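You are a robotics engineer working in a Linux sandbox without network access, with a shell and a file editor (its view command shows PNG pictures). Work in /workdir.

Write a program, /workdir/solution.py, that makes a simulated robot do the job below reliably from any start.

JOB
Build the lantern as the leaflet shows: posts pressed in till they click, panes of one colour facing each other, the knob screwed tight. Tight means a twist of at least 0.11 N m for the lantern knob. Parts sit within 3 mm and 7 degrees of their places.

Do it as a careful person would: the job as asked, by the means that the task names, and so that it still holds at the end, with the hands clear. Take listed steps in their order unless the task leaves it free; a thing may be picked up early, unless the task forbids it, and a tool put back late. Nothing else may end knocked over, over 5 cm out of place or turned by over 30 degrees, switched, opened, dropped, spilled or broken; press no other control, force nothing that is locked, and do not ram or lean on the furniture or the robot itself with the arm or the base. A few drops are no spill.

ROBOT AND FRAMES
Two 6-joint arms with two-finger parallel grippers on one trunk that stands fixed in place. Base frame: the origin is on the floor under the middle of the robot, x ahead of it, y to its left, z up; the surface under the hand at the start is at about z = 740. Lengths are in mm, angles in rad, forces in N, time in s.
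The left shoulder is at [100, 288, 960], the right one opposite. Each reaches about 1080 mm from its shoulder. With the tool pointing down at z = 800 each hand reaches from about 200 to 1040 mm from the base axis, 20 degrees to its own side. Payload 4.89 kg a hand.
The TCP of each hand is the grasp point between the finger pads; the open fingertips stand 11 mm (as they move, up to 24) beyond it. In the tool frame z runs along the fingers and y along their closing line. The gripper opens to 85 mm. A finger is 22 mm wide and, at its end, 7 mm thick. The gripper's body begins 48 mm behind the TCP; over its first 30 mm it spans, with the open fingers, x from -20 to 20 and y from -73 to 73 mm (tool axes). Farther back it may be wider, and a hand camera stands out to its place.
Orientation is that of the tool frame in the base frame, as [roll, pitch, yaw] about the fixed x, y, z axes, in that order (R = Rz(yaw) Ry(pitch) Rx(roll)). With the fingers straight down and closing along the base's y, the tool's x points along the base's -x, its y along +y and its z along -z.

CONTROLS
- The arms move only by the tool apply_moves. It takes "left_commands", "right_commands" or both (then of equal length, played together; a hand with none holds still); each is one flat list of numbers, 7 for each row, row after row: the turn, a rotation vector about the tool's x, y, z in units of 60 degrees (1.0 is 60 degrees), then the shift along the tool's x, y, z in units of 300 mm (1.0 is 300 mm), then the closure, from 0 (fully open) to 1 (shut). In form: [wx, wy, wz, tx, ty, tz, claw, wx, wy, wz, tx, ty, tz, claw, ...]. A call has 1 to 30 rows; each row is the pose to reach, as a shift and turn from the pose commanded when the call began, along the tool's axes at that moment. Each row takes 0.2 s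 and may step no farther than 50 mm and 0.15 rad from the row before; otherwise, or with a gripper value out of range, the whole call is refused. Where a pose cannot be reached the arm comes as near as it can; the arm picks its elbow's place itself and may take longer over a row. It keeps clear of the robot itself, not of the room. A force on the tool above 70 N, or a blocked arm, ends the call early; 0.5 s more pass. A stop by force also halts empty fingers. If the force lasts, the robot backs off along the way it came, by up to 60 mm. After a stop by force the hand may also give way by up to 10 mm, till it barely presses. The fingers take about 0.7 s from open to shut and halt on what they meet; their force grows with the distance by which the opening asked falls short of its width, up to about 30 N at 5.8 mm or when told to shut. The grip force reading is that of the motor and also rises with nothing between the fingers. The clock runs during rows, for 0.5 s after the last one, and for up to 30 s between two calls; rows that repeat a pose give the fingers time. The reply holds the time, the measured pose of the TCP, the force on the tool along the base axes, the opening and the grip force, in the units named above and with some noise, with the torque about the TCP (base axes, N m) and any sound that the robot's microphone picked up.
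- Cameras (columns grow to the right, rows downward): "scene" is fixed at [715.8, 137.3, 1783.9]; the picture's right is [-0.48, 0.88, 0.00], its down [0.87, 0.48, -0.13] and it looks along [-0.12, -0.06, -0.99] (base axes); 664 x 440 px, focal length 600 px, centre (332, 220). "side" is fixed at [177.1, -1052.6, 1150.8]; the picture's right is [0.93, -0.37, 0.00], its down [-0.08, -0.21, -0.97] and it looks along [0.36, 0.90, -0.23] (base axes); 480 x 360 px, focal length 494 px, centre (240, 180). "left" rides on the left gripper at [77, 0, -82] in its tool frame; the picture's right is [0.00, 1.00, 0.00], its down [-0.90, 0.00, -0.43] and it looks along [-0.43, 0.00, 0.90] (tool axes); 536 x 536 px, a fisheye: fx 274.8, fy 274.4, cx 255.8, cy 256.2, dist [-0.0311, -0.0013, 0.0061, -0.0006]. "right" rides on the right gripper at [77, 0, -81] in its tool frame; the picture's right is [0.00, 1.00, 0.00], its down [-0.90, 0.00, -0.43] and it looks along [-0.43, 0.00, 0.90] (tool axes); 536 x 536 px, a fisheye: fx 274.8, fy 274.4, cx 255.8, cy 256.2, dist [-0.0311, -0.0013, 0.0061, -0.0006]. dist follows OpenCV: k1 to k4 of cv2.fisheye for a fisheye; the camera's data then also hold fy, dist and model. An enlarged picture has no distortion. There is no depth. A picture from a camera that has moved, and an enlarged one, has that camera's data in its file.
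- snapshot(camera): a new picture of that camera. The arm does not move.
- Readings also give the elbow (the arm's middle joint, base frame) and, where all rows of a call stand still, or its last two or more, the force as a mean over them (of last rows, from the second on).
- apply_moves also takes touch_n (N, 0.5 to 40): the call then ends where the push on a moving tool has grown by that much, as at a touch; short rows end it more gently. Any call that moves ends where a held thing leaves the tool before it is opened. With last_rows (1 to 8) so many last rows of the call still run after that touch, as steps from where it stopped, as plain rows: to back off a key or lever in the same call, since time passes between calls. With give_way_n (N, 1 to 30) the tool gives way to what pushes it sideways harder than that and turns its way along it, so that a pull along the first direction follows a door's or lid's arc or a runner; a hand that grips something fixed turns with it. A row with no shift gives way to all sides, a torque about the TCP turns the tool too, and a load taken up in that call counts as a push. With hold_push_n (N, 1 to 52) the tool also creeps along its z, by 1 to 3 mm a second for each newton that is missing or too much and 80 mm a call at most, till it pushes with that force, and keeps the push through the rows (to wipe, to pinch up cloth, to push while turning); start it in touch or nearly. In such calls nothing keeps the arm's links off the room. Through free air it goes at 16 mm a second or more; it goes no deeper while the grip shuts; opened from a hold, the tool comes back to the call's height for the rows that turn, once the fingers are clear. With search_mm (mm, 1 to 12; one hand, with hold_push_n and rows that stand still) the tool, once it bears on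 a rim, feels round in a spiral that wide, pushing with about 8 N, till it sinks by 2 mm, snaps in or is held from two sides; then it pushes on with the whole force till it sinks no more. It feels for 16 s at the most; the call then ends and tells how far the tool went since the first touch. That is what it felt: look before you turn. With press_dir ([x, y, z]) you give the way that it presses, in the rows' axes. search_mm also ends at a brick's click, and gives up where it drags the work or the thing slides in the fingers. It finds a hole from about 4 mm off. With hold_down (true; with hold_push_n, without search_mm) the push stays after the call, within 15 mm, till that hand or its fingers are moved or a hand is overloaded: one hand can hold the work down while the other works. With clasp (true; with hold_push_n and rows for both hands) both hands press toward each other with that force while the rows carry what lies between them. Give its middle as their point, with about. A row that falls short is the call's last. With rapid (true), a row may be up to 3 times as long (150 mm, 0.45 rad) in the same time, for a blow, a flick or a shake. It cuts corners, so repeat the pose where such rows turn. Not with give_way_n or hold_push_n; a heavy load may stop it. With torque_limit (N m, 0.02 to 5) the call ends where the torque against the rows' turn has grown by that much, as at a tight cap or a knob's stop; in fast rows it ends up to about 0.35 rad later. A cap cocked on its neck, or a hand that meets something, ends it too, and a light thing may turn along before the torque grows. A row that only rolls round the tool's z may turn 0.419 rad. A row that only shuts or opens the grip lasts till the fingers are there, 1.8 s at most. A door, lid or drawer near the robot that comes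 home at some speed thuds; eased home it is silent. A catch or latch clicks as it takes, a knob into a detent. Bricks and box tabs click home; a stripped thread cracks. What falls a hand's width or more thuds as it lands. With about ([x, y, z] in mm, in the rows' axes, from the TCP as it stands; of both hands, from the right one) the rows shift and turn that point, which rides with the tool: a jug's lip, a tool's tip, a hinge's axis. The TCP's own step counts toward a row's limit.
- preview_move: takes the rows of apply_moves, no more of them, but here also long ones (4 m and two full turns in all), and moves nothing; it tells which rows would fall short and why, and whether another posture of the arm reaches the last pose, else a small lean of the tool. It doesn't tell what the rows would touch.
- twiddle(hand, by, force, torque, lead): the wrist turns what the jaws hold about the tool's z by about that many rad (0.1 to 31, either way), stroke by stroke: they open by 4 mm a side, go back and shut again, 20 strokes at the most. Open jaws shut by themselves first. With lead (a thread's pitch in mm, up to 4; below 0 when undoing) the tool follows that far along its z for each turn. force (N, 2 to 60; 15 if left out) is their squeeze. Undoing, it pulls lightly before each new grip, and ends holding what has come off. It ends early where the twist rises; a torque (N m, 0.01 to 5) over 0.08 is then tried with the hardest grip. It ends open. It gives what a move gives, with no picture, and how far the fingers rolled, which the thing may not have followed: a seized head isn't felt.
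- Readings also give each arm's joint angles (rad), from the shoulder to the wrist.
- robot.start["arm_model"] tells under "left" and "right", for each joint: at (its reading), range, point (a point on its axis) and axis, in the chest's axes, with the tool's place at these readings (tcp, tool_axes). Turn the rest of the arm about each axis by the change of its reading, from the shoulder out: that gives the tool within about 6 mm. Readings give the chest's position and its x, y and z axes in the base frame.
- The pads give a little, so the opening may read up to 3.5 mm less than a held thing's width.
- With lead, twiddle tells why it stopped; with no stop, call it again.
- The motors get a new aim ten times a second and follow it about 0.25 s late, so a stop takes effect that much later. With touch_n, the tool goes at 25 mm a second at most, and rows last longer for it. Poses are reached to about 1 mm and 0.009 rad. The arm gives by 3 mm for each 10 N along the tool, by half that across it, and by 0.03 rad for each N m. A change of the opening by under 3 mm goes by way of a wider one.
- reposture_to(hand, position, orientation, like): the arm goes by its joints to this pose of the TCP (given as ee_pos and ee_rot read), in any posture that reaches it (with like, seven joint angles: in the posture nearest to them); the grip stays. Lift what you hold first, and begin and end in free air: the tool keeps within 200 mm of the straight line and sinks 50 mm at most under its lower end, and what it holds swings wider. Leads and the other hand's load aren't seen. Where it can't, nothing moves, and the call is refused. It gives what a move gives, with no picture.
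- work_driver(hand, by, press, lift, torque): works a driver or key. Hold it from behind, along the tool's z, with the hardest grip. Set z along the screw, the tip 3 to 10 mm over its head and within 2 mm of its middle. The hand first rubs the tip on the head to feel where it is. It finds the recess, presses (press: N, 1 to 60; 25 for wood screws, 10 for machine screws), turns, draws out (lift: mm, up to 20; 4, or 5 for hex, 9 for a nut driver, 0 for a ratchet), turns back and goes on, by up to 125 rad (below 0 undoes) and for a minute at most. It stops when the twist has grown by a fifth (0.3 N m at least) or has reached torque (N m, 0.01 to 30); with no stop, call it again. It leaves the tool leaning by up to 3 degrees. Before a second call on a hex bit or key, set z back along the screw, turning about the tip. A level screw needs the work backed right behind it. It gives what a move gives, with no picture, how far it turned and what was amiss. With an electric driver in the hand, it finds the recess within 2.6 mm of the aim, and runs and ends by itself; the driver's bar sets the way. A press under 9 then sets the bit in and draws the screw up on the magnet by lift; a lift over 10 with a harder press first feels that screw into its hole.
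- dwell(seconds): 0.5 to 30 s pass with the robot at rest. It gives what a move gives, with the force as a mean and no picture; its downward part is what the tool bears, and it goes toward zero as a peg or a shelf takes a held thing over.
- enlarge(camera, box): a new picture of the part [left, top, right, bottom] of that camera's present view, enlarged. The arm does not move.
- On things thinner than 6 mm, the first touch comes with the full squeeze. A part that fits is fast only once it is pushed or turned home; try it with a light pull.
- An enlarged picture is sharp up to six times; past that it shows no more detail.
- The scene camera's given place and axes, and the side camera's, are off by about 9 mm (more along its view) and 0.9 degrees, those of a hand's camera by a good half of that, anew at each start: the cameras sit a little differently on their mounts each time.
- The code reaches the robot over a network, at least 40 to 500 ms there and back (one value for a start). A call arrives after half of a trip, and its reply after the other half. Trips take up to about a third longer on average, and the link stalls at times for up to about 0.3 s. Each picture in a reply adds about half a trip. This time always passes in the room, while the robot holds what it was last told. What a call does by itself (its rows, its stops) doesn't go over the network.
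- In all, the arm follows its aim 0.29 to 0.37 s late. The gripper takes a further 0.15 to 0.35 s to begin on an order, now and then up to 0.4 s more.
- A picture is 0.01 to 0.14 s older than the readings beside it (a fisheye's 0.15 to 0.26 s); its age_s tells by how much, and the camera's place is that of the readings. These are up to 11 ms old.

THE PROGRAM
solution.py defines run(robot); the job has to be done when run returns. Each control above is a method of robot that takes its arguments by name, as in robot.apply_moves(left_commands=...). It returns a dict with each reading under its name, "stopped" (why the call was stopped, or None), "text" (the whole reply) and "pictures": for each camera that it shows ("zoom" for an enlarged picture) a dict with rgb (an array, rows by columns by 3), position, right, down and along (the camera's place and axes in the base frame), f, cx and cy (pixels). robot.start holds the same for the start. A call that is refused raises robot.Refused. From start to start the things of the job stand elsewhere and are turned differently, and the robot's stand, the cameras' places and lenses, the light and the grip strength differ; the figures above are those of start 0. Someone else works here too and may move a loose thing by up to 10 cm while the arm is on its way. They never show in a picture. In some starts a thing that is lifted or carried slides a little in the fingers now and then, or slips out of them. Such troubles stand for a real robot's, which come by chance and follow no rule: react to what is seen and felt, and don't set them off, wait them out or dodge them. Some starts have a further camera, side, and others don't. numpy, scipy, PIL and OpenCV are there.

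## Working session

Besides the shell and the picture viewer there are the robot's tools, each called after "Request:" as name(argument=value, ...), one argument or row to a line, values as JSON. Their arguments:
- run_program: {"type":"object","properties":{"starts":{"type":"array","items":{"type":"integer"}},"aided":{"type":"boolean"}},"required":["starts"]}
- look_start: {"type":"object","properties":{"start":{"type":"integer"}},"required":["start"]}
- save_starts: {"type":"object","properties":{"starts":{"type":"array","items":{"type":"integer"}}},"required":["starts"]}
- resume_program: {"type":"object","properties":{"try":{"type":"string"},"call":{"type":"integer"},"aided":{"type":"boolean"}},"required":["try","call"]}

Start 0 reads:
t: 0.0
left_ee_pos: [643.9, 457.0, 1004.7]
left_ee_rot: [3.141, 0.0, -3.142]
left_wrist_force: [-0.7, -0.6, 0.0]
left_ft_torque: [-0.01, -0.01, -0.02]
left_gripper_width: 85.4
left_finger_force: 0.1
left_joint angles: [-0.295, 0.234, 0.0, 1.665, 1.901, 1.571, -0.295]
left_elbow: [154.1, 444.9, 1370.9]
right_ee_pos: [558.7, -45.8, 1028.5]
right_ee_rot: [-3.142, 0.0, 3.141]
right_wrist_force: [-0.1, -0.5, -0.9]
right_ft_torque: [0.01, 0.0, 0.02]
right_gripper_width: 85.1
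right_finger_force: 0.0
right_joint angles: [0.428, 0.307, 0.0, 1.508, 1.815, 1.571, 0.428]
right_elbow: [175.0, -357.9, 1367.7]
chest position: [-0.1, -0.1, 960.0]
chest axes: [[1.0, 0.0, 0.0], [0.0, 1.0, 0.0], [0.0, 0.0, 1.0]]
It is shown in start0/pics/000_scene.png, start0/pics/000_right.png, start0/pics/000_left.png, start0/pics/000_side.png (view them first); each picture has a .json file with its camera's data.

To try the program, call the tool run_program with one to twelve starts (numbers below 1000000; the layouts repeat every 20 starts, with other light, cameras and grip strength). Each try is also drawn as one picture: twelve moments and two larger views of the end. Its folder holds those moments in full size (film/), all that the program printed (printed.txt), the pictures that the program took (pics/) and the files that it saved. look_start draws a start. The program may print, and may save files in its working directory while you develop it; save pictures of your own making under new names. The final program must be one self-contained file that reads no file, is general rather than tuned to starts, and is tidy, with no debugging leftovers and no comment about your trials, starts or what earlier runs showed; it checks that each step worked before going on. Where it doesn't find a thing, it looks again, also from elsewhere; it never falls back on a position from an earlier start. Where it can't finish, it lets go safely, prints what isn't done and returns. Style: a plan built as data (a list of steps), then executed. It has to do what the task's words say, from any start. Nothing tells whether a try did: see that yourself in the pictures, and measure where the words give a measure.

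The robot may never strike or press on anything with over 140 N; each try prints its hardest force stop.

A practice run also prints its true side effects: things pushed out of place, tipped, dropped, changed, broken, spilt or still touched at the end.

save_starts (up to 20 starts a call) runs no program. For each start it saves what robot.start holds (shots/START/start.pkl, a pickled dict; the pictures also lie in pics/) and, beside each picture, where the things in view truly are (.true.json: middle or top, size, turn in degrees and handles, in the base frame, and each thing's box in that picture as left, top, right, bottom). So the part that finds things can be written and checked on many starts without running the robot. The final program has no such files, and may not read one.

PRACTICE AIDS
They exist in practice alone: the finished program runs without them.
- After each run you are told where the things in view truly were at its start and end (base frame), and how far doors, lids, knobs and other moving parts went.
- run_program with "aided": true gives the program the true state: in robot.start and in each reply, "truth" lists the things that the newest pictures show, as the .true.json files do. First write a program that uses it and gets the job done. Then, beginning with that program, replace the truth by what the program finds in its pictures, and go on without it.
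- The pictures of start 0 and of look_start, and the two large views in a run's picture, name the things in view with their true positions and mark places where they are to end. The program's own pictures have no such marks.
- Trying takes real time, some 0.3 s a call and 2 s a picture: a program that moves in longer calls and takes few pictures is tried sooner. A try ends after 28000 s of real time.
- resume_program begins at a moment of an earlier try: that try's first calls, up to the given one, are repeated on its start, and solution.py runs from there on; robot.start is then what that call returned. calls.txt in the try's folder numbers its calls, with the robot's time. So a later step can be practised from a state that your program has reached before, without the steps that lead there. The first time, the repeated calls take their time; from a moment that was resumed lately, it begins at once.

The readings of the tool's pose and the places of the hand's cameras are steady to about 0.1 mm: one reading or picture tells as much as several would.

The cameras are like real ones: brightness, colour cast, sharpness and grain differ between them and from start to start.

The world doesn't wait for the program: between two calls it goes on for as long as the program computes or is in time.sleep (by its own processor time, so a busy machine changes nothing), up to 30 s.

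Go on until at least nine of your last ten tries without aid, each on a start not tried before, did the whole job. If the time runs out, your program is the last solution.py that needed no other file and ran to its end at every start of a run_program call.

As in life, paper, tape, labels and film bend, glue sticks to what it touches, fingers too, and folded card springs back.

```bash
cd /workdir; ls -laR . | head -60; cat start0/pics/*.json; nproc; free -g; python3 -c "import cv2, scipy, numpy, sys; print(cv2.__version__, scipy.__version__, numpy.__version__, sys.version)"
```

```text
.:
total 16
drwxr-xr-x  4 agent agent 4096 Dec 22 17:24 .
drwxr-xr-x 22 root  root  4096 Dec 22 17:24 ..
drwxr-xr-x  2 agent agent 4096 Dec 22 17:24 pics
drwxr-xr-x  3 agent agent 4096 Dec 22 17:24 start0

./pics:
total 8
drwxr-xr-x 2 agent agent 4096 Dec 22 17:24 .
drwxr-xr-x 4 agent agent 4096 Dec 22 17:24 ..

./start0:
total 12
drwxr-xr-x 3 agent agent 4096 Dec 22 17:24 .
drwxr-xr-x 4 agent agent 4096 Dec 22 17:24 ..
drwxr-xr-x 2 agent agent 4096 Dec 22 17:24 pics

./start0/pics:
total 1476
drwxr-xr-x 2 agent agent   4096 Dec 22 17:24 .
drwxr-xr-x 3 agent agent   4096 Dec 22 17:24 ..
-rw-r--r-- 1 agent agent    273 Jan  1  1970 000_left.json
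-rw-r--r-- 1 agent agent 360210 Jan  1  1970 000_left.png
-rw-r--r-- 1 agent agent    273 Jan  1  1970 000_right.json
-rw-r--r-- 1 agent agent 383130 Jan  1  1970 000_right.png
-rw-r--r-- 1 agent agent    195 Jan  1  1970 000_scene.json
-rw-r--r-- 1 agent agent 472575 Jan  1  1970 000_scene.png
-rw-r--r-- 1 agent agent    198 Jan  1  1970 000_side.json
-rw-r--r-- 1 agent agent 266100 Jan  1  1970 000_side.png
{"position": [567.1, 456.7, 1086.4], "right": [0.0012, 1.0, -0.0018], "down": [0.9028, -0.0003, 0.4301], "along": [0.4301, -0.0021, -0.9028], "f": 274.8, "cx": 255.8, "cy": 256.2, "fy": 274.4, "dist": [-0.0311, -0.0013, 0.0061, -0.0006], "model": "fisheye", "age_s": 0.156}{"position": [481.8, -45.2, 1109.0], "right": [0.0007, 1.0, -0.0012], "down": [0.9026, -0.0001, 0.4304], "along": [0.4304, -0.0013, -0.9026], "f": 274.8, "cx": 255.8, "cy": 256.2, "fy": 274.4, "dist": [-0.0311, -0.0013, 0.0061, -0.0006], "model": "fisheye", "age_s": 0.182}{"position": [715.8, 137.3, 1783.9], "right": [-0.483, 0.8756, 0.0], "down": [0.8679, 0.4788, -0.1321], "along": [-0.1157, -0.0638, -0.9912], "f": 599.5, "cx": 332.0, "cy": 220.0, "age_s": 0.026}{"position": [177.1, -1052.6, 1150.8], "right": [0.9281, -0.3722, 0.0], "down": [-0.0845, -0.2108, -0.9739], "along": [0.3625, 0.9039, -0.2271], "f": 494.5, "cx": 240.0, "cy": 180.0, "age_s": 0.043}2
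               total        used        free      shared  buff/cache   available
Mem:               3           0           3           0           0           3
Swap:              0           0           0
4.12.0 1.16.1 2.3.5 3.13.15 (main, Aug  5 2026, 12:25:43) [GCC 15.3.0]
```

View /workdir/start0/pics/000_scene.png

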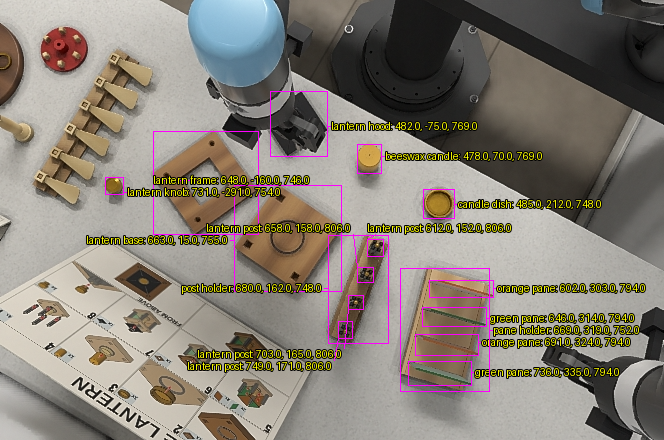

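View /workdir/start0/pics/000_right.png

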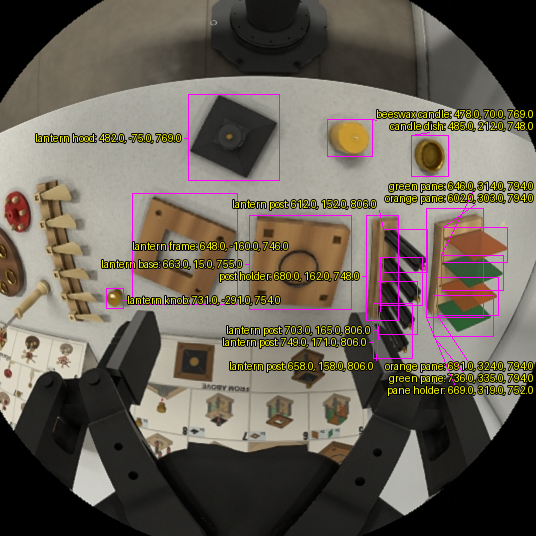

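View /workdir/start0/pics/000_left.png

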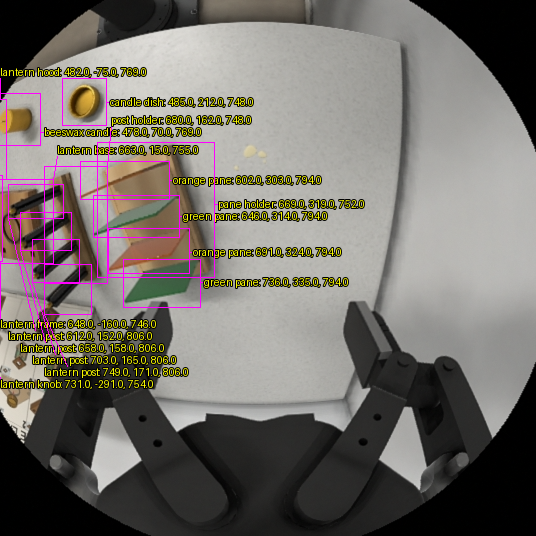

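View /workdir/start0/pics/000_side.png

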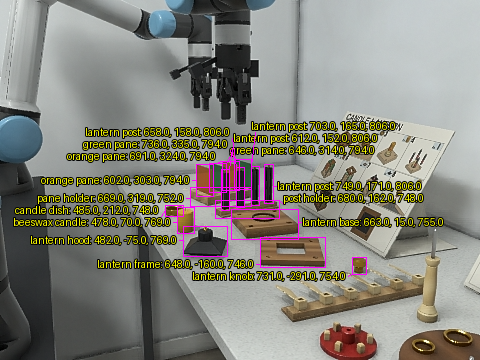

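Request:
save_starts(
  starts=[0,1,2,3,4,5,6,7,8,9,10,11,12,13,14,15,16,17,18,19],
)

```text
shots/0: start.pkl, pics/000_scene.true.json, pics/000_right.true.json, pics/000_left.true.json, pics/000_side.true.json
shots/1: start.pkl, pics/000_scene.true.json, pics/000_right.true.json, pics/000_left.true.json, pics/000_side.true.json
shots/2: start.pkl, pics/000_scene.true.json, pics/000_right.true.json, pics/000_left.true.json, pics/000_side.true.json
shots/3: start.pkl, pics/000_scene.true.json, pics/000_right.true.json, pics/000_left.true.json, pics/000_side.true.json
shots/4: start.pkl, pics/000_scene.true.json, pics/000_right.true.json, pics/000_left.true.json, pics/000_side.true.json
shots/5: start.pkl, pics/000_scene.true.json, pics/000_right.true.json, pics/000_left.true.json, pics/000_side.true.json
shots/6: start.pkl, pics/000_scene.true.json, pics/000_right.true.json, pics/000_left.true.json, pics/000_side.true.json
shots/7: start.pkl, pics/000_scene.true.json, pics/000_right.true.json, pics/000_left.true.json, pics/000_side.true.json
shots/8: start.pkl, pics/000_scene.true.json, pics/000_right.true.json, pics/000_left.true.json, pics/000_side.true.json
shots/9: start.pkl, pics/000_scene.true.json, pics/000_right.true.json, pics/000_left.true.json, pics/000_side.true.json
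shots/10: start.pkl, pics/000_scene.true.json, pics/000_right.true.json, pics/000_left.true.json, pics/000_side.true.json
shots/11: start.pkl, pics/000_scene.true.json, pics/000_right.true.json, pics/000_left.true.json, pics/000_side.true.json
shots/12: start.pkl, pics/000_scene.true.json, pics/000_right.true.json, pics/000_left.true.json, pics/000_side.true.json
shots/13: start.pkl, pics/000_scene.true.json, pics/000_right.true.json, pics/000_left.true.json, pics/000_side.true.json
shots/14: start.pkl, pics/000_scene.true.json, pics/000_right.true.json, pics/000_left.true.json, pics/000_side.true.json
shots/15: start.pkl, pics/000_scene.true.json, pics/000_right.true.json, pics/000_left.true.json, pics/000_side.true.json
shots/16: start.pkl, pics/000_scene.true.json, pics/000_right.true.json, pics/000_left.true.json, pics/000_side.true.json
shots/17: start.pkl, pics/000_scene.true.json, pics/000_right.true.json, pics/000_left.true.json, pics/000_side.true.json
shots/18: start.pkl, pics/000_scene.true.json, pics/000_right.true.json, pics/000_left.true.json, pics/000_side.true.json
shots/19: start.pkl, pics/000_scene.true.json, pics/000_right.true.json, pics/000_left.true.json, pics/000_side.true.json
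```

```bash
cd /workdir; ls shots/0 shots/0/pics; for c in scene right; do cat shots/0/pics/000_$c.true.json; echo; done; python3 -c "
import pickle
s=pickle.load(open('shots/0/start.pkl','rb'))
for k,v in s.items():
    if k=='pictures':
        for c,p in v.items(): print(c,{a:(b.shape if a=='rgb' else b) for a,b in p.items()})
    else: print(k,repr(v))
"
```

```text
shots/0:
pics
start.pkl

shots/0/pics:
000_left.json
000_left.png
000_left.true.json
000_right.json
000_right.png
000_right.true.json
000_scene.json
000_scene.png
000_scene.true.json
000_side.json
000_side.png
000_side.true.json
{"time_s": 0.0, "things": [{"name": "lantern base", "centre": [663.0, 15.0, 755.0], "size": [130.0, 130.0, 31.0], "yaw": -5.0, "tilt": 0, "foot_top_z": [740.0, 771.0], "box": [234, 185, 341, 291]}, {"name": "candle dish", "centre": [485.0, 212.0, 748.0], "size": [50.0, 50.0, 16.0], "yaw": -102.0, "tilt": 0, "foot_top_z": [740.0, 756.0], "box": [423, 189, 454, 218]}, {"name": "beeswax candle", "centre": [478.0, 70.0, 769.0], "size": [40.0, 40.0, 59.0], "yaw": -143.0, "tilt": 0, "foot_top_z": [740.0, 799.0], "box": [357, 144, 381, 173]}, {"name": "orange pane", "centre": [602.0, 303.0, 794.0], "size": [87.0, 3.0, 98.0], "yaw": -77.0, "tilt": 0, "foot_top_z": [745.0, 843.0], "box": [429, 280, 493, 297]}, {"name": "orange pane", "centre": [691.0, 324.0, 794.0], "size": [87.0, 3.0, 98.0], "yaw": -77.0, "tilt": 0, "foot_top_z": [745.0, 843.0], "box": [415, 334, 478, 355]}, {"name": "green pane", "centre": [646.0, 314.0, 794.0], "size": [87.0, 3.0, 98.0], "yaw": -77.0, "tilt": 0, "foot_top_z": [745.0, 843.0], "box": [422, 307, 486, 326]}, {"name": "green pane", "centre": [736.0, 335.0, 794.0], "size": [87.0, 3.0, 98.0], "yaw": -77.0, "tilt": 0, "foot_top_z": [745.0, 843.0], "box": [408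, 361, 471, 385]}, {"name": "lantern frame", "centre": [648.0, -160.0, 746.0], "size": [130.0, 130.0, 13.0], "yaw": -25.0, "tilt": 0, "foot_top_z": [740.0, 753.0], "box": [153, 131, 258, 234]}, {"name": "lantern hood", "centre": [482.0, -75.0, 769.0], "size": [84.0, 84.0, 58.0], "yaw": 62.0, "tilt": 0, "foot_top_z": [740.0, 798.0], "box": [270, 91, 327, 156]}, {"name": "lantern post", "centre": [612.0, 152.0, 806.0], "size": [16.0, 16.0, 119.0], "yaw": -82.0, "tilt": 0, "foot_top_z": [747.0, 866.0], "box": [367, 239, 383, 256]}, {"name": "lantern post", "centre": [658.0, 158.0, 806.0], "size": [16.0, 16.0, 119.0], "yaw": -82.0, "tilt": 0, "foot_top_z": [747.0, 866.0], "box": [357, 267, 373, 282]}, {"name": "lantern post", "centre": [703.0, 165.0, 806.0], "size": [16.0, 16.0, 119.0], "yaw": -82.0, "tilt": 0, "foot_top_z": [747.0, 866.0], "box": [348, 295, 363, 309]}, {"name": "lantern post", "centre": [749.0, 171.0, 806.0], "size": [16.0, 16.0, 119.0], "yaw": -82.0, "tilt": 0, "foot_top_z": [747.0, 866.0], "box": [338, 321, 352, 338]}, {"name": "lantern knob", "centre": [731.0, -291.0, 754.0], "size": [27.0, 27.0, 28.0], "yaw": 136.0, "tilt": 0, "foot_top_z": [740.0, 768.0], "box": [105, 177, 123, 194]}, {"name": "pane holder", "centre": [669.0, 319.0, 752.0], "size": [180.0, 104.0, 25.0], "yaw": 13.0, "tilt": 0, "foot_top_z": [740.0, 765.0], "box": [400, 268, 489, 391]}, {"name": "post holder", "centre": [680.0, 162.0, 748.0], "size": [180.0, 44.0, 17.0], "yaw": 8.0, "tilt": 0, "foot_top_z": [740.0, 757.0], "box": [328, 235, 388, 343]}]}
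{"time_s": 0.0, "things": [{"name": "lantern base", "centre": [663.0, 15.0, 755.0], "size": [130.0, 130.0, 31.0], "yaw": -5.0, "tilt": 0, "foot_top_z": [740.0, 771.0], "box": [249, 215, 351, 309]}, {"name": "candle dish", "centre": [485.0, 212.0, 748.0], "size": [50.0, 50.0, 16.0], "yaw": -102.0, "tilt": 0, "foot_top_z": [740.0, 756.0], "box": [411, 135, 448, 176]}, {"name": "beeswax candle", "centre": [478.0, 70.0, 769.0], "size": [40.0, 40.0, 59.0], "yaw": -143.0, "tilt": 0, "foot_top_z": [740.0, 799.0], "box": [327, 119, 372, 156]}, {"name": "orange pane", "centre": [602.0, 303.0, 794.0], "size": [87.0, 3.0, 98.0], "yaw": -77.0, "tilt": 0, "foot_top_z": [745.0, 843.0], "box": [443, 227, 507, 262]}, {"name": "orange pane", "centre": [691.0, 324.0, 794.0], "size": [87.0, 3.0, 98.0], "yaw": -77.0, "tilt": 0, "foot_top_z": [745.0, 843.0], "box": [437, 277, 498, 315]}, {"name": "green pane", "centre": [646.0, 314.0, 794.0], "size": [87.0, 3.0, 98.0], "yaw": -77.0, "tilt": 0, "foot_top_z": [745.0, 843.0], "box": [441, 255, 503, 290]}, {"name": "green pane", "centre": [736.0, 335.0, 794.0], "size": [87.0, 3.0, 98.0], "yaw": -77.0, "tilt": 0, "foot_top_z": [745.0, 843.0], "box": [433, 295, 493, 336]}, {"name": "lantern frame", "centre": [648.0, -160.0, 746.0], "size": [130.0, 130.0, 13.0], "yaw": -25.0, "tilt": 0, "foot_top_z": [740.0, 753.0], "box": [132, 193, 237, 304]}, {"name": "lantern hood", "centre": [482.0, -75.0, 769.0], "size": [84.0, 84.0, 58.0], "yaw": 62.0, "tilt": 0, "foot_top_z": [740.0, 798.0], "box": [188, 94, 279, 180]}, {"name": "lantern post", "centre": [612.0, 152.0, 806.0], "size": [16.0, 16.0, 119.0], "yaw": -82.0, "tilt": 0, "foot_top_z": [747.0, 866.0], "box": [383, 229, 427, 272]}, {"name": "lantern post", "centre": [658.0, 158.0, 806.0], "size": [16.0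, 16.0, 119.0], "yaw": -82.0, "tilt": 0, "foot_top_z": [747.0, 866.0], "box": [380, 257, 422, 305]}, {"name": "lantern post", "centre": [703.0, 165.0, 806.0], "size": [16.0, 16.0, 119.0], "yaw": -82.0, "tilt": 0, "foot_top_z": [747.0, 866.0], "box": [377, 281, 417, 334]}, {"name": "lantern post", "centre": [749.0, 171.0, 806.0], "size": [16.0, 16.0, 119.0], "yaw": -82.0, "tilt": 0, "foot_top_z": [747.0, 866.0], "box": [373, 303, 412, 358]}, {"name": "lantern knob", "centre": [731.0, -291.0, 754.0], "size": [27.0, 27.0, 28.0], "yaw": 136.0, "tilt": 0, "foot_top_z": [740.0, 768.0], "box": [106, 288, 123, 308]}, {"name": "pane holder", "centre": [669.0, 319.0, 752.0], "size": [180.0, 104.0, 25.0], "yaw": 13.0, "tilt": 0, "foot_top_z": [740.0, 765.0], "box": [426, 208, 483, 317]}, {"name": "post holder", "centre": [680.0, 162.0, 748.0], "size": [180.0, 44.0, 17.0], "yaw": 8.0, "tilt": 0, "foot_top_z": [740.0, 757.0], "box": [366, 215, 398, 320]}]}
stopped None
text 't: 0.0\nleft_ee_pos: [643.9, 457.0, 1004.7]\nleft_ee_rot: [3.141, 0.0, -3.142]\nleft_wrist_force: [-0.7, -0.6, 0.0]\nleft_ft_torque: [-0.01, -0.01, -0.02]\nleft_gripper_width: 85.4\nleft_finger_force: 0.1\nleft_joint angles: [-0.295, 0.234, 0.0, 1.665, 1.901, 1.571, -0.295]\nleft_elbow: [154.1, 444.9, 1370.9]\nright_ee_pos: [558.7, -45.8, 1028.5]\nright_ee_rot: [-3.142, 0.0, 3.141]\nright_wrist_force: [-0.1, -0.5, -0.9]\nright_ft_torque: [0.01, 0.0, 0.02]\nright_gripper_width: 85.1\nright_finger_force: 0.0\nright_joint angles: [0.428, 0.307, 0.0, 1.508, 1.815, 1.571, 0.428]\nright_elbow: [175.0, -357.9, 1367.7]\nchest position: [-0.1, -0.1, 960.0]\nchest axes: [[1.0, 0.0, 0.0], [0.0, 1.0, 0.0], [0.0, 0.0, 1.0]]'
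t 0.0
left_ee_pos [643.9, 457.0, 1004.7]
left_ee_rot [3.141, 0.0, -3.142]
left_wrist_force [-0.7, -0.6, 0.0]
left_ft_torque [-0.01, -0.01, -0.02]
left_gripper_width 85.4
left_finger_force 0.1
left_joint angles [-0.295, 0.234, 0.0, 1.665, 1.901, 1.571, -0.295]
left_elbow [154.1, 444.9, 1370.9]
right_ee_pos [558.7, -45.8, 1028.5]
right_ee_rot [-3.142, 0.0, 3.141]
right_wrist_force [-0.1, -0.5, -0.9]
right_ft_torque [0.01, 0.0, 0.02]
right_gripper_width 85.1
right_finger_force 0.0
right_joint angles [0.428, 0.307, 0.0, 1.508, 1.815, 1.571, 0.428]
right_elbow [175.0, -357.9, 1367.7]
chest position [-0.1, -0.1, 960.0]
chest axes [[1.0, 0.0, 0.0], [0.0, 1.0, 0.0], [0.0, 0.0, 1.0]]
scene {'position': array([ 715.8,  137.3, 1783.9]), 'right': array([-0.483 ,  0.8756,  0.    ]), 'down': array([ 0.8679,  0.4788, -0.1321]), 'along': array([-0.1157, -0.0638, -0.9912]), 'f': 599.5, 'cx': 332.0, 'cy': 220.0, 'age_s': 0.026, 'rgb': (440, 664, 3)}
right {'position': array([ 481.8,  -45.2, 1109. ]), 'right': array([ 7.0e-04,  1.0e+00, -1.2e-03]), 'down': array([ 9.026e-01, -1.000e-04,  4.304e-01]), 'along': array([ 0.4304, -0.0013, -0.9026]), 'f': 274.8, 'cx': 255.8, 'cy': 256.2, 'fy': 274.4, 'dist': array([-0.0311, -0.0013,  0.0061, -0.0006]), 'model': 'fisheye', 'age_s': 0.182, 'rgb': (536, 536, 3)}
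left {'position': array([ 567.1,  456.7, 1086.4]), 'right': array([ 0.0012,  1.    , -0.0018]), 'down': array([ 9.028e-01, -3.000e-04,  4.301e-01]), 'along': array([ 0.4301, -0.0021, -0.9028]), 'f': 274.8, 'cx': 255.8, 'cy': 256.2, 'fy': 274.4, 'dist': array([-0.0311, -0.0013,  0.0061, -0.0006]), 'model': 'fisheye', 'age_s': 0.156, 'rgb': (536, 536, 3)}
side {'position': array([  177.1, -1052.6,  1150.8]), 'right': array([ 0.9281, -0.3722,  0.    ]), 'down': array([-0.0845, -0.2108, -0.9739]), 'along': array([ 0.3625,  0.9039, -0.2271]), 'f': 494.5, 'cx': 240.0, 'cy': 180.0, 'age_s': 0.043, 'rgb': (360, 480, 3)}
arm_model {'left': {'at': [-0.29426, 0.23457, 0.0, 1.66522, 1.89979, 1.5708, -0.29426], 'range': [[-2.96706, 2.96706], [-1.65806, 1.95477], [0.0, 0.0], [0.03491, 2.86234], [-1.15192, 4.76475], [-2.96706, 2.96706], [-3.05433, 3.05433]], 'point': [[60.0, 420.0, 0.0], [100.0, 287.9, 0.0], [100.0, 287.9, 0.0], [156.5, 441.9, 413.4], [511.6, 549.5, 286.7], [548.4, 428.0, 286.7], [644.1, 457.0, 186.7]], 'axis': [[0.0, 0.0, -1.0], [-0.29, 0.957, 0.0], [0.0, 0.0, 0.0], [-0.29, 0.957, 0.0], [0.29, -0.957, 0.0], [0.957, 0.29, 0.0001], [-0.0001, 0.0001, 1.0]], 'slides': [False, False, False, False, False, False, False], 'tcp': [644.1, 457.0, 44.7], 'tool_axes': [[-1.0, 0.0, -0.0001], [0.0, 1.0, -0.0001], [0.0001, -0.0001, -1.0]]}, 'right': {'at': [0.42708, 0.30683, 0.0, 1.50814, 1.81549, 1.57097, 0.42691], 'range': [[-2.96706, 2.96706], [-1.65806, 1.95477], [0.0, 0.0], [0.03491, 2.86234], [-1.15192, 4.76475], [-2.96706, 2.96706], [-3.05433, 3.05433]], 'point': [[60.0, -420.0, 0.0], [2.8, -294.4, 0.0], [2.8, -294.4, 0.0], [174.0, -360.4, 405.1], [520.2, -202.9, 310.4], [467.6, -87.3, 310.4], [558.6, -45.9, 210.4]], 'axis': [[0.0, 0.0, 1.0], [-0.4142, 0.9102, 0.0], [0.0, 0.0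, 0.0], [-0.4142, 0.9102, 0.0], [0.4142, -0.9102, 0.0], [-0.9102, -0.4142, -0.0006], [0.0006, 0.0001, -1.0]], 'slides': [False, False, False, False, False, False, False], 'tcp': [558.7, -45.9, 68.4], 'tool_axes': [[-1.0, -0.0002, -0.0006], [-0.0002, 1.0, 0.0001], [0.0006, 0.0001, -1.0]]}}
```

```bash
cd /workdir; mkdir -p w; cat > w/mont.py <<'E'
import pickle, numpy as np, cv2, json
S=[pickle.load(open(f'shots/{i}/start.pkl','rb')) for i in range(20)]
for cam in ['scene']:
    for k in range(4):
        ims=[]
        for i in range(k*6,min(k*6+6,20)):
            im=S[i]['pictures'][cam]['rgb'][:,:,::-1].copy()
            cv2.putText(im,str(i),(5,25),0,0.9,(0,0,255),2)
            ims.append(cv2.resize(im,(664,440)))
        while len(ims)<6: ims.append(ims[0]*0)
        cv2.imwrite(f'w/m_{cam}{k}.png',np.vstack([np.hstack(ims[j*2:j*2+2]) for j in range(3)]))
for i in range(20):
    T={}
    for c in ['scene','left','right','side']:
        for t in json.load(open(f'shots/{i}/pics/000_{c}.true.json'))['things']:
            T[(t['name'],tuple(t['centre']))]=t
    s=S[i]
    print(i,list(s['pictures']),s['left_ee_pos'],s['right_ee_pos'],s['chest position'],s['pictures']['scene']['position'],s['pictures']['scene']['rgb'].shape,s['pictures']['scene']['f'])
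    print('   ',' | '.join(f"{n.replace('lantern ','')} {int(c[0])},{int(c[1])},{int(c[2])} y{int(t['yaw'])}" for (n,c),t in sorted(T.items()) if 'pane'!=n.split()[-1] and 'post'!=n.split()[-1]))
E
python3 w/mont.py
```

```text
0 ['scene', 'right', 'left', 'side'] [643.9, 457.0, 1004.7] [558.7, -45.8, 1028.5] [-0.1, -0.1, 960.0] [ 715.8  137.3 1783.9] (440, 664, 3) 599.5
    beeswax candle 478,70,769 y-143 | candle dish 485,212,748 y-102 | base 663,15,755 y-5 | frame 648,-160,746 y-25 | hood 482,-75,769 y62 | knob 731,-291,754 y136 | pane holder 669,319,752 y13 | post holder 680,162,748 y8
1 ['scene', 'right', 'left', 'side'] [478.8, 452.3, 1049.6] [560.5, 19.5, 1030.4] [-0.2, 0.0, 960.0] [ 277.8   -2.9 2095.6] (440, 664, 3) 604.4
    beeswax candle 466,155,769 y-125 | candle dish 741,114,748 y38 | base 598,111,755 y77 | frame 751,-125,746 y69 | hood 496,-81,769 y-120 | knob 486,-216,754 y-50 | pane holder 612,380,752 y-14 | post holder 577,246,748 y-9
2 ['scene', 'right', 'left', 'side'] [500.8, 403.3, 1005.0] [616.9, -98.6, 1038.0] [-0.1, 0.0, 959.8] [ 385.4   83.6 1714.2] (440, 664, 3) 591.9
    beeswax candle 515,170,769 y65 | candle dish 804,66,748 y45 | carousel vane 634,-373,763 y90 | base 668,35,755 y-81 | frame 752,-195,746 y-116 | hood 537,-122,769 y86 | knob 557,33,754 y-3 | pane holder 677,329,752 y16
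3 ['scene', 'right', 'left', 'side'] [587.8, 539.4, 1041.4] [553.6, -87.6, 1090.6] [0.2, -0.0, 960.0] [ 458.6  133.6 1785.9] (440, 664, 3) 604.4
    beeswax candle 484,169,769 y112 | candle dish 564,122,748 y-12 | carousel vane 538,-323,763 y90 | base 729,74,755 y25 | frame 669,-185,746 y98 | hood 496,-24,769 y-15 | knob 497,-178,754 y142 | pane holder 653,366,752 y36
4 ['scene', 'right', 'left', 'side'] [501.1, 398.1, 1070.9] [578.1, -146.4, 1039.6] [0.1, -0.0, 960.2] [ 393.1  150.7 1736.9] (440, 664, 3) 488.0
    beeswax candle 445,-170,769 y143 | candle dish 462,166,748 y-145 | carousel vane 584,-423,763 y90 | base 690,-14,755 y24 | frame 719,-234,746 y85 | hood 561,-196,769 y53 | knob 466,50,754 y-153 | pane holder 621,262,752 y37
5 ['scene', 'right', 'left', 'side'] [418.4, 421.0, 1069.0] [553.5, -88.0, 1071.4] [0.1, 0.0, 959.9] [ 313.6  322.5 1732.9] (440, 664, 3) 452.7
    beeswax candle 407,-282,769 y-101 | candle dish 385,124,748 y-89 | base 627,36,755 y56 | frame 632,-232,746 y87 | hood 476,-128,769 y-121 | knob 575,-99,754 y-33 | leaflet 876,-28,873 y-90 | pane holder 452,318,752 y0
6 ['scene', 'right', 'left', 'side'] [674.1, 374.7, 1044.4] [551.4, -100.9, 1006.8] [-0.1, 0.1, 960.2] [ 325.    72.3 1815.6] (440, 664, 3) 409.3
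    beeswax candle 380,206,769 y-133 | candle dish 595,-212,748 y-81 | base 654,-55,755 y-177 | frame 496,-28,746 y-172 | hood 455,-202,769 y118 | knob 341,-281,754 y-68 | pane holder 584,233,752 y3 | post holder 471,119,748 y10
7 ['scene', 'right', 'left', 'side'] [507.3, 461.5, 1055.2] [557.4, -57.2, 1080.8] [-0.0, -0.0, 960.1] [ 286.5  353.8 1747.1] (440, 664, 3) 540.7
    beeswax candle 374,-62,769 y-47 | candle dish 530,-56,748 y59 | base 339,250,755 y96 | frame 617,-223,746 y166 | hood 367,-174,769 y-61 | knob 477,-248,754 y29 | leaflet 831,-8,873 y-89 | post holder 571,90,748 y16
8 ['scene', 'right', 'left', 'side'] [517.6, 473.9, 1037.9] [550.0, -107.2, 1012.2] [0.1, -0.1, 960.1] [ 244.9  107.7 1734.8] (440, 664, 3) 576.4
    beeswax candle 767,122,769 y135 | candle dish 590,-157,748 y99 | carousel vane 538,-373,763 y90 | base 633,23,755 y103 | frame 730,-187,746 y147 | hood 487,-43,769 y-12 | knob 467,-247,754 y10 | pane holder 596,280,752 y5
9 ['scene', 'right', 'left', 'side'] [574.0, 434.9, 1085.3] [560.1, 15.6, 1063.4] [0.0, -0.1, 960.0] [ 373.9  222.5 1756.1] (440, 664, 3) 400.4
    beeswax candle 454,-193,769 y118 | candle dish 693,220,748 y28 | base 511,41,755 y-81 | frame 603,-191,746 y119 | hood 665,109,769 y-75 | knob 682,13,754 y-74 | pane holder 490,321,752 y4 | post holder 442,159,748 y2
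10 ['scene', 'right', 'left', 'side'] [705.3, 325.1, 1032.8] [549.9, -109.0, 1033.0] [0.2, 0.0, 959.9] [ 392.3  -58.9 1738.3] (440, 664, 3) 493.1
    beeswax candle 418,-141,769 y-94 | candle dish 407,-37,748 y64 | base 571,-90,755 y-83 | frame 692,-301,746 y88 | hood 525,-295,769 y-97 | knob 766,-11,754 y-146 | pane holder 605,217,752 y-12 | post holder 612,96,748 y0
11 ['scene', 'right', 'left', 'side'] [552.8, 482.8, 1003.2] [546.1, -126.3, 1088.5] [0.0, -0.1, 960.0] [ 327.4   -7.4 1767.9] (440, 664, 3) 530.6
    beeswax candle 411,-257,769 y57 | candle dish 534,-1,748 y-27 | base 653,43,755 y1 | frame 695,-189,746 y-175 | hood 457,138,769 y-36 | knob 397,-82,754 y140 | pane holder 669,309,752 y23 | post holder 632,175,748 y0
12 ['scene', 'right', 'left', 'side'] [518.3, 306.5, 1048.2] [547.1, -122.0, 1022.9] [0.1, 0.0, 960.1] [ 215.2   58.5 1726.1] (440, 664, 3) 554.1
    beeswax candle 597,-116,769 y81 | candle dish 316,42,748 y24 | base 478,-74,755 y80 | frame 526,-272,746 y36 | hood 358,-353,769 y168 | knob 340,-58,754 y-156 | leaflet 800,-128,873 y-88 | pane holder 533,216,752 y-19
13 ['scene', 'right', 'left', 'side'] [547.4, 410.2, 1017.2] [551.8, -98.4, 1050.4] [0.1, 0.0, 960.1] [ 204.2  134.1 2075.9] (440, 664, 3) 604.4
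    beeswax candle 737,-332,769 y91 | candle dish 504,-141,748 y0 | base 732,-1,755 y-162 | frame 660,-222,746 y-97 | hood 555,0,769 y-76 | knob 539,-214,754 y-119 | pane holder 624,261,752 y26 | post holder 659,129,748 y-1
14 ['scene', 'right', 'left', 'side'] [601.4, 364.6, 1068.2] [596.7, -165.4, 1066.7] [0.0, 0.0, 959.9] [  97.7  -73.5 1763. ] (440, 664, 3) 538.3
    beeswax candle 370,-202,769 y-125 | candle dish 392,-69,748 y-39 | base 612,-79,755 y-8 | frame 608,-304,746 y12 | hood 413,-366,769 y97 | knob 453,-182,754 y-120 | leaflet 823,-61,873 y-89 | post holder 586,51,748 y6
15 ['scene', 'right', 'left', 'side'] [596.2, 480.4, 1027.5] [548.4, -115.3, 1046.1] [-0.2, -0.1, 960.1] [ 353.7  186.  1756.8] (440, 664, 3) 457.5
    beeswax candle 469,-58,769 y63 | candle dish 521,77,748 y-17 | carousel vane 538,-373,763 y90 | base 709,23,755 y-91 | frame 764,-204,746 y-83 | hood 555,-20,769 y179 | knob 595,-284,754 y167 | pane holder 576,321,752 y7
16 ['scene', 'right', 'left', 'side'] [669.5, 353.9, 1069.2] [549.1, -112.7, 1077.6] [-0.1, -0.1, 959.9] [ 143.1  188.9 2004.6] (440, 664, 3) 604.4
    beeswax candle 560,-81,769 y147 | candle dish 467,25,748 y-38 | base 736,-7,755 y-41 | frame 758,-244,746 y-110 | hood 573,-183,769 y122 | knob 453,-170,754 y-85 | pane holder 617,234,752 y11 | post holder 668,125,748 y0
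17 ['scene', 'right', 'left', 'side'] [628.1, 324.2, 1084.3] [550.1, -107.9, 1021.9] [-0.1, 0.0, 960.0] [ 377.1  162.2 1725.2] (440, 664, 3) 491.2
    beeswax candle 518,102,769 y-99 | candle dish 814,-93,748 y-125 | base 628,-55,755 y-92 | frame 744,-280,746 y65 | hood 473,-71,769 y-7 | knob 465,-351,754 y66 | pane holder 700,228,752 y18 | post holder 699,69,748 y-8
18 ['scene', 'right', 'left', 'side'] [589.9, 272.4, 1083.0] [646.4, -265.2, 1091.2] [-0.1, 0.0, 960.0] [ 299.6 -230.6 1746.1] (440, 664, 3) 395.6
    beeswax candle 305,-213,769 y133 | candle dish 402,145,748 y-47 | carousel vane 628,-473,763 y90 | base 343,-87,755 y-4 | frame 681,-306,746 y-167 | hood 371,-338,769 y33 | knob 486,-139,754 y-112 | pane holder 565,208,752 y22
19 ['scene', 'right', 'left', 'side'] [551.2, 452.9, 988.4] [546.9, -123.2, 1050.6] [0.0, -0.1, 960.2] [ 125.4   17.8 1746.2] (440, 664, 3) 604.4
    beeswax candle 343,112,769 y-14 | candle dish 647,22,748 y136 | base 481,7,755 y-85 | frame 551,-286,746 y171 | hood 342,-301,769 y12 | knob 499,-133,754 y-120 | leaflet 806,-25,873 y-90 | pane holder 516,276,752 y-8
```

View /workdir/w/m_scene0.png

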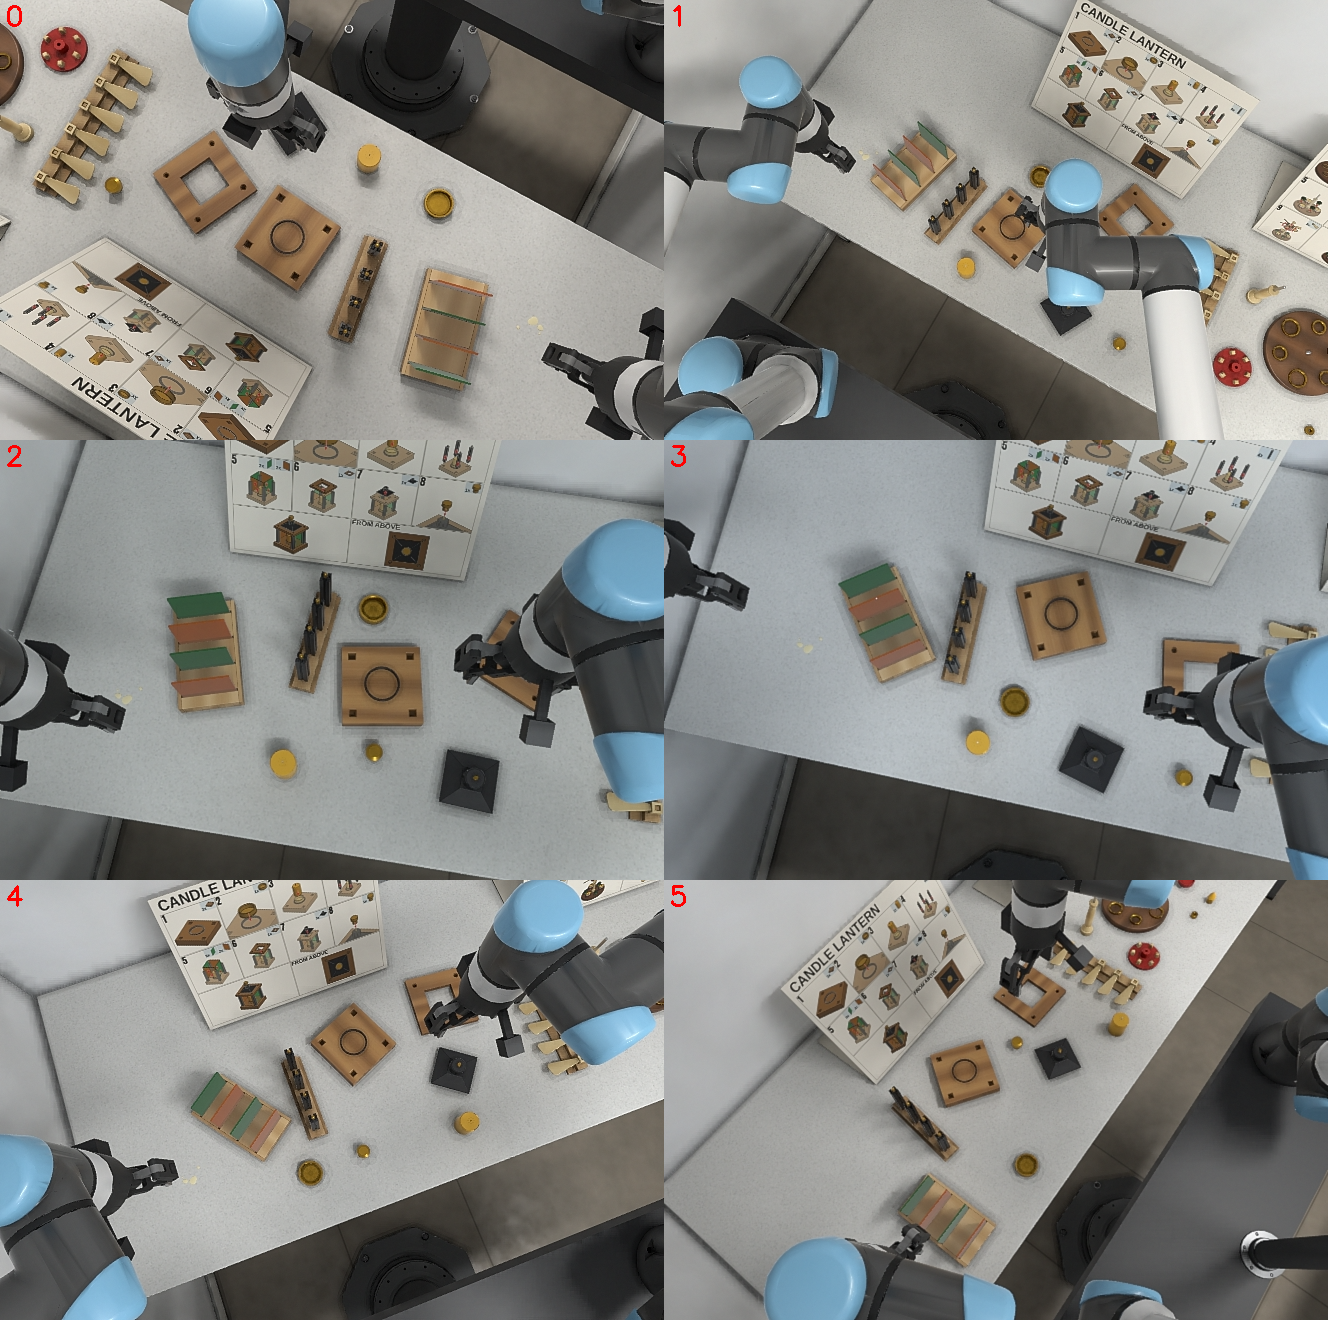

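View /workdir/w/m_scene1.png

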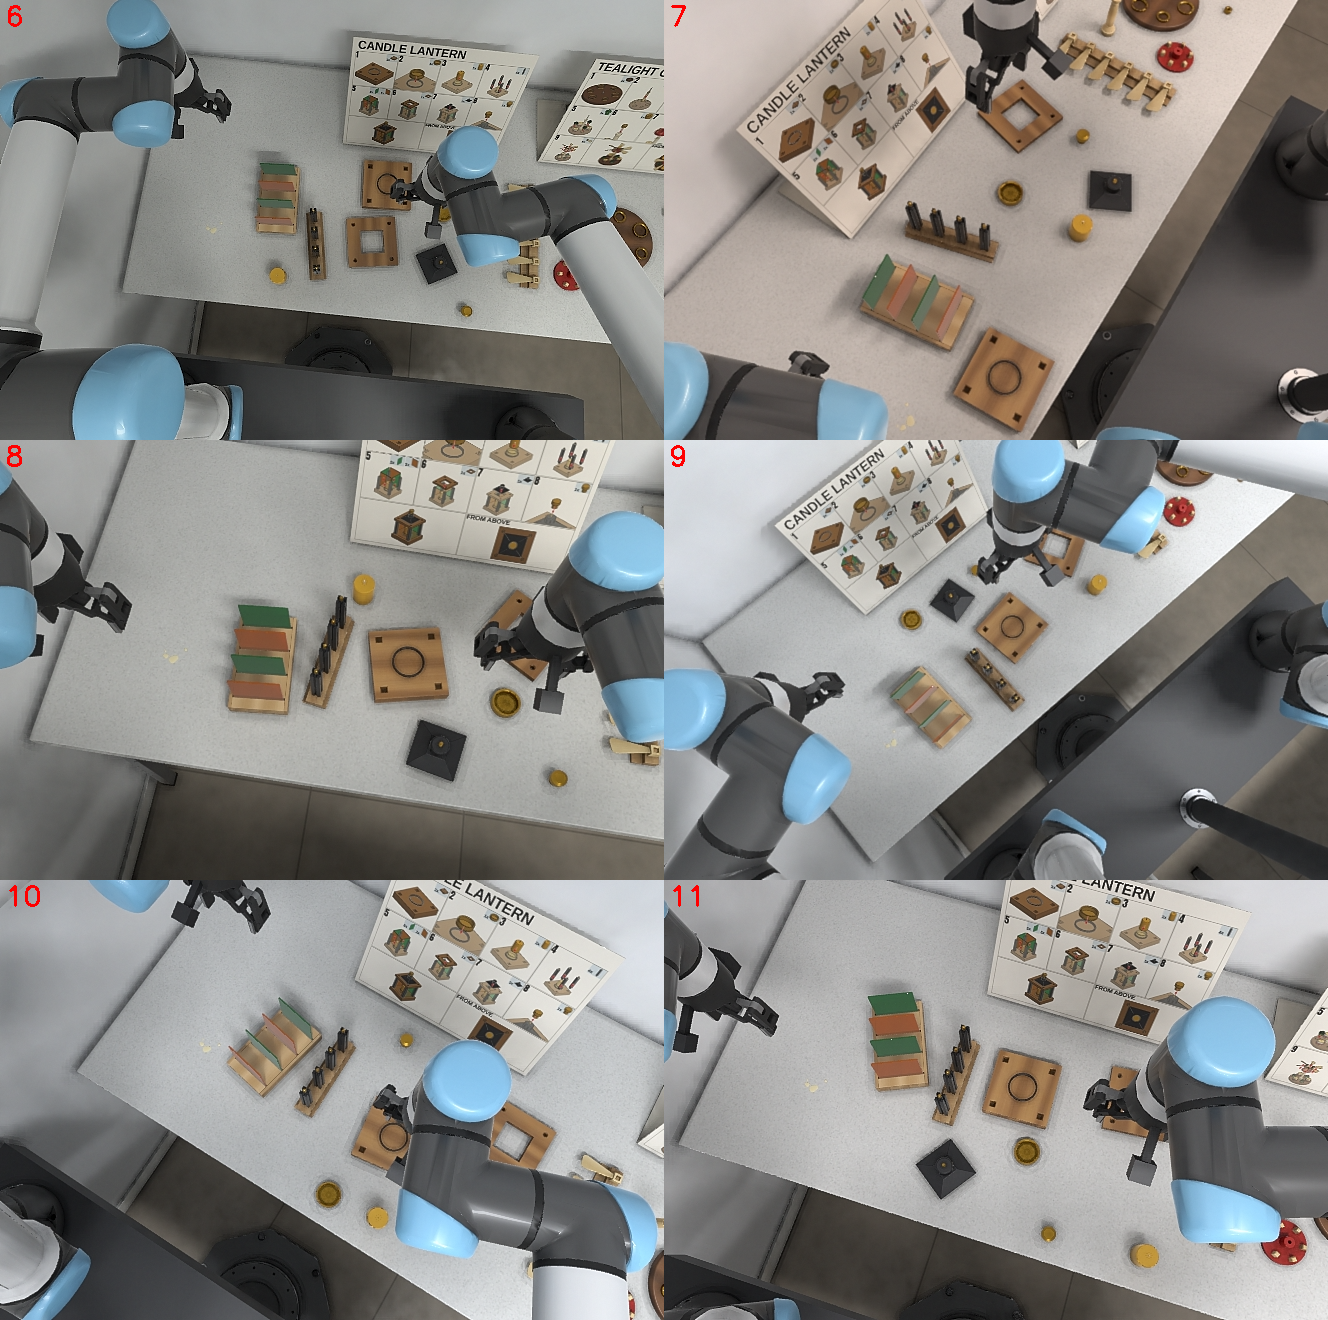

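View /workdir/w/m_scene2.png

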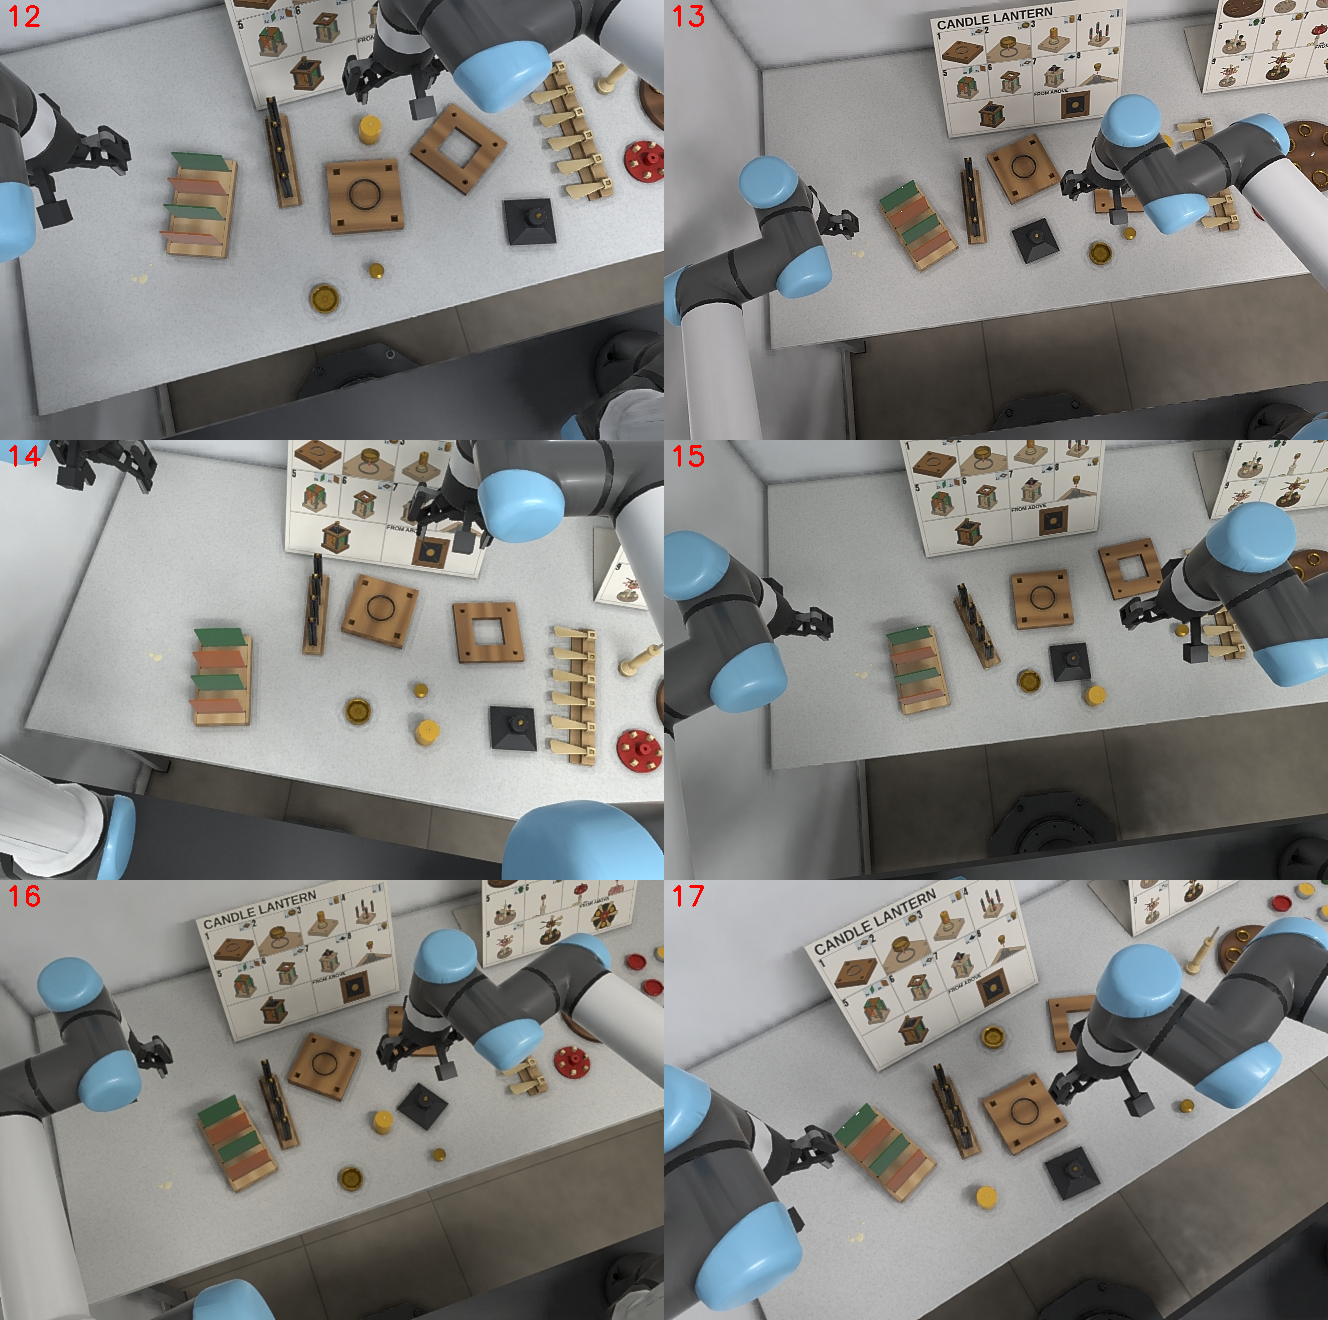

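```bash
cd /workdir; cat > solution.py <<'E'
import numpy as np
def run(robot):
    for cam,box in [('scene',[365,0,600,200]),('scene',[390,0,490,100]),('scene',[470,40,590,160]),('scene',[365,50,475,150]),('scene',[450,100,560,200]),
      ('scene',[200,110,310,215]),('scene',[250,160,330,245])]:
        r=robot.enlarge(camera=cam,box=box)
        p=r['pictures']['zoom']
        print({k:(v.shape if k=='rgb' else v) for k,v in p.items()})
    print(r['text'])
    print(r.keys())
E
```

```text
(no output)
```

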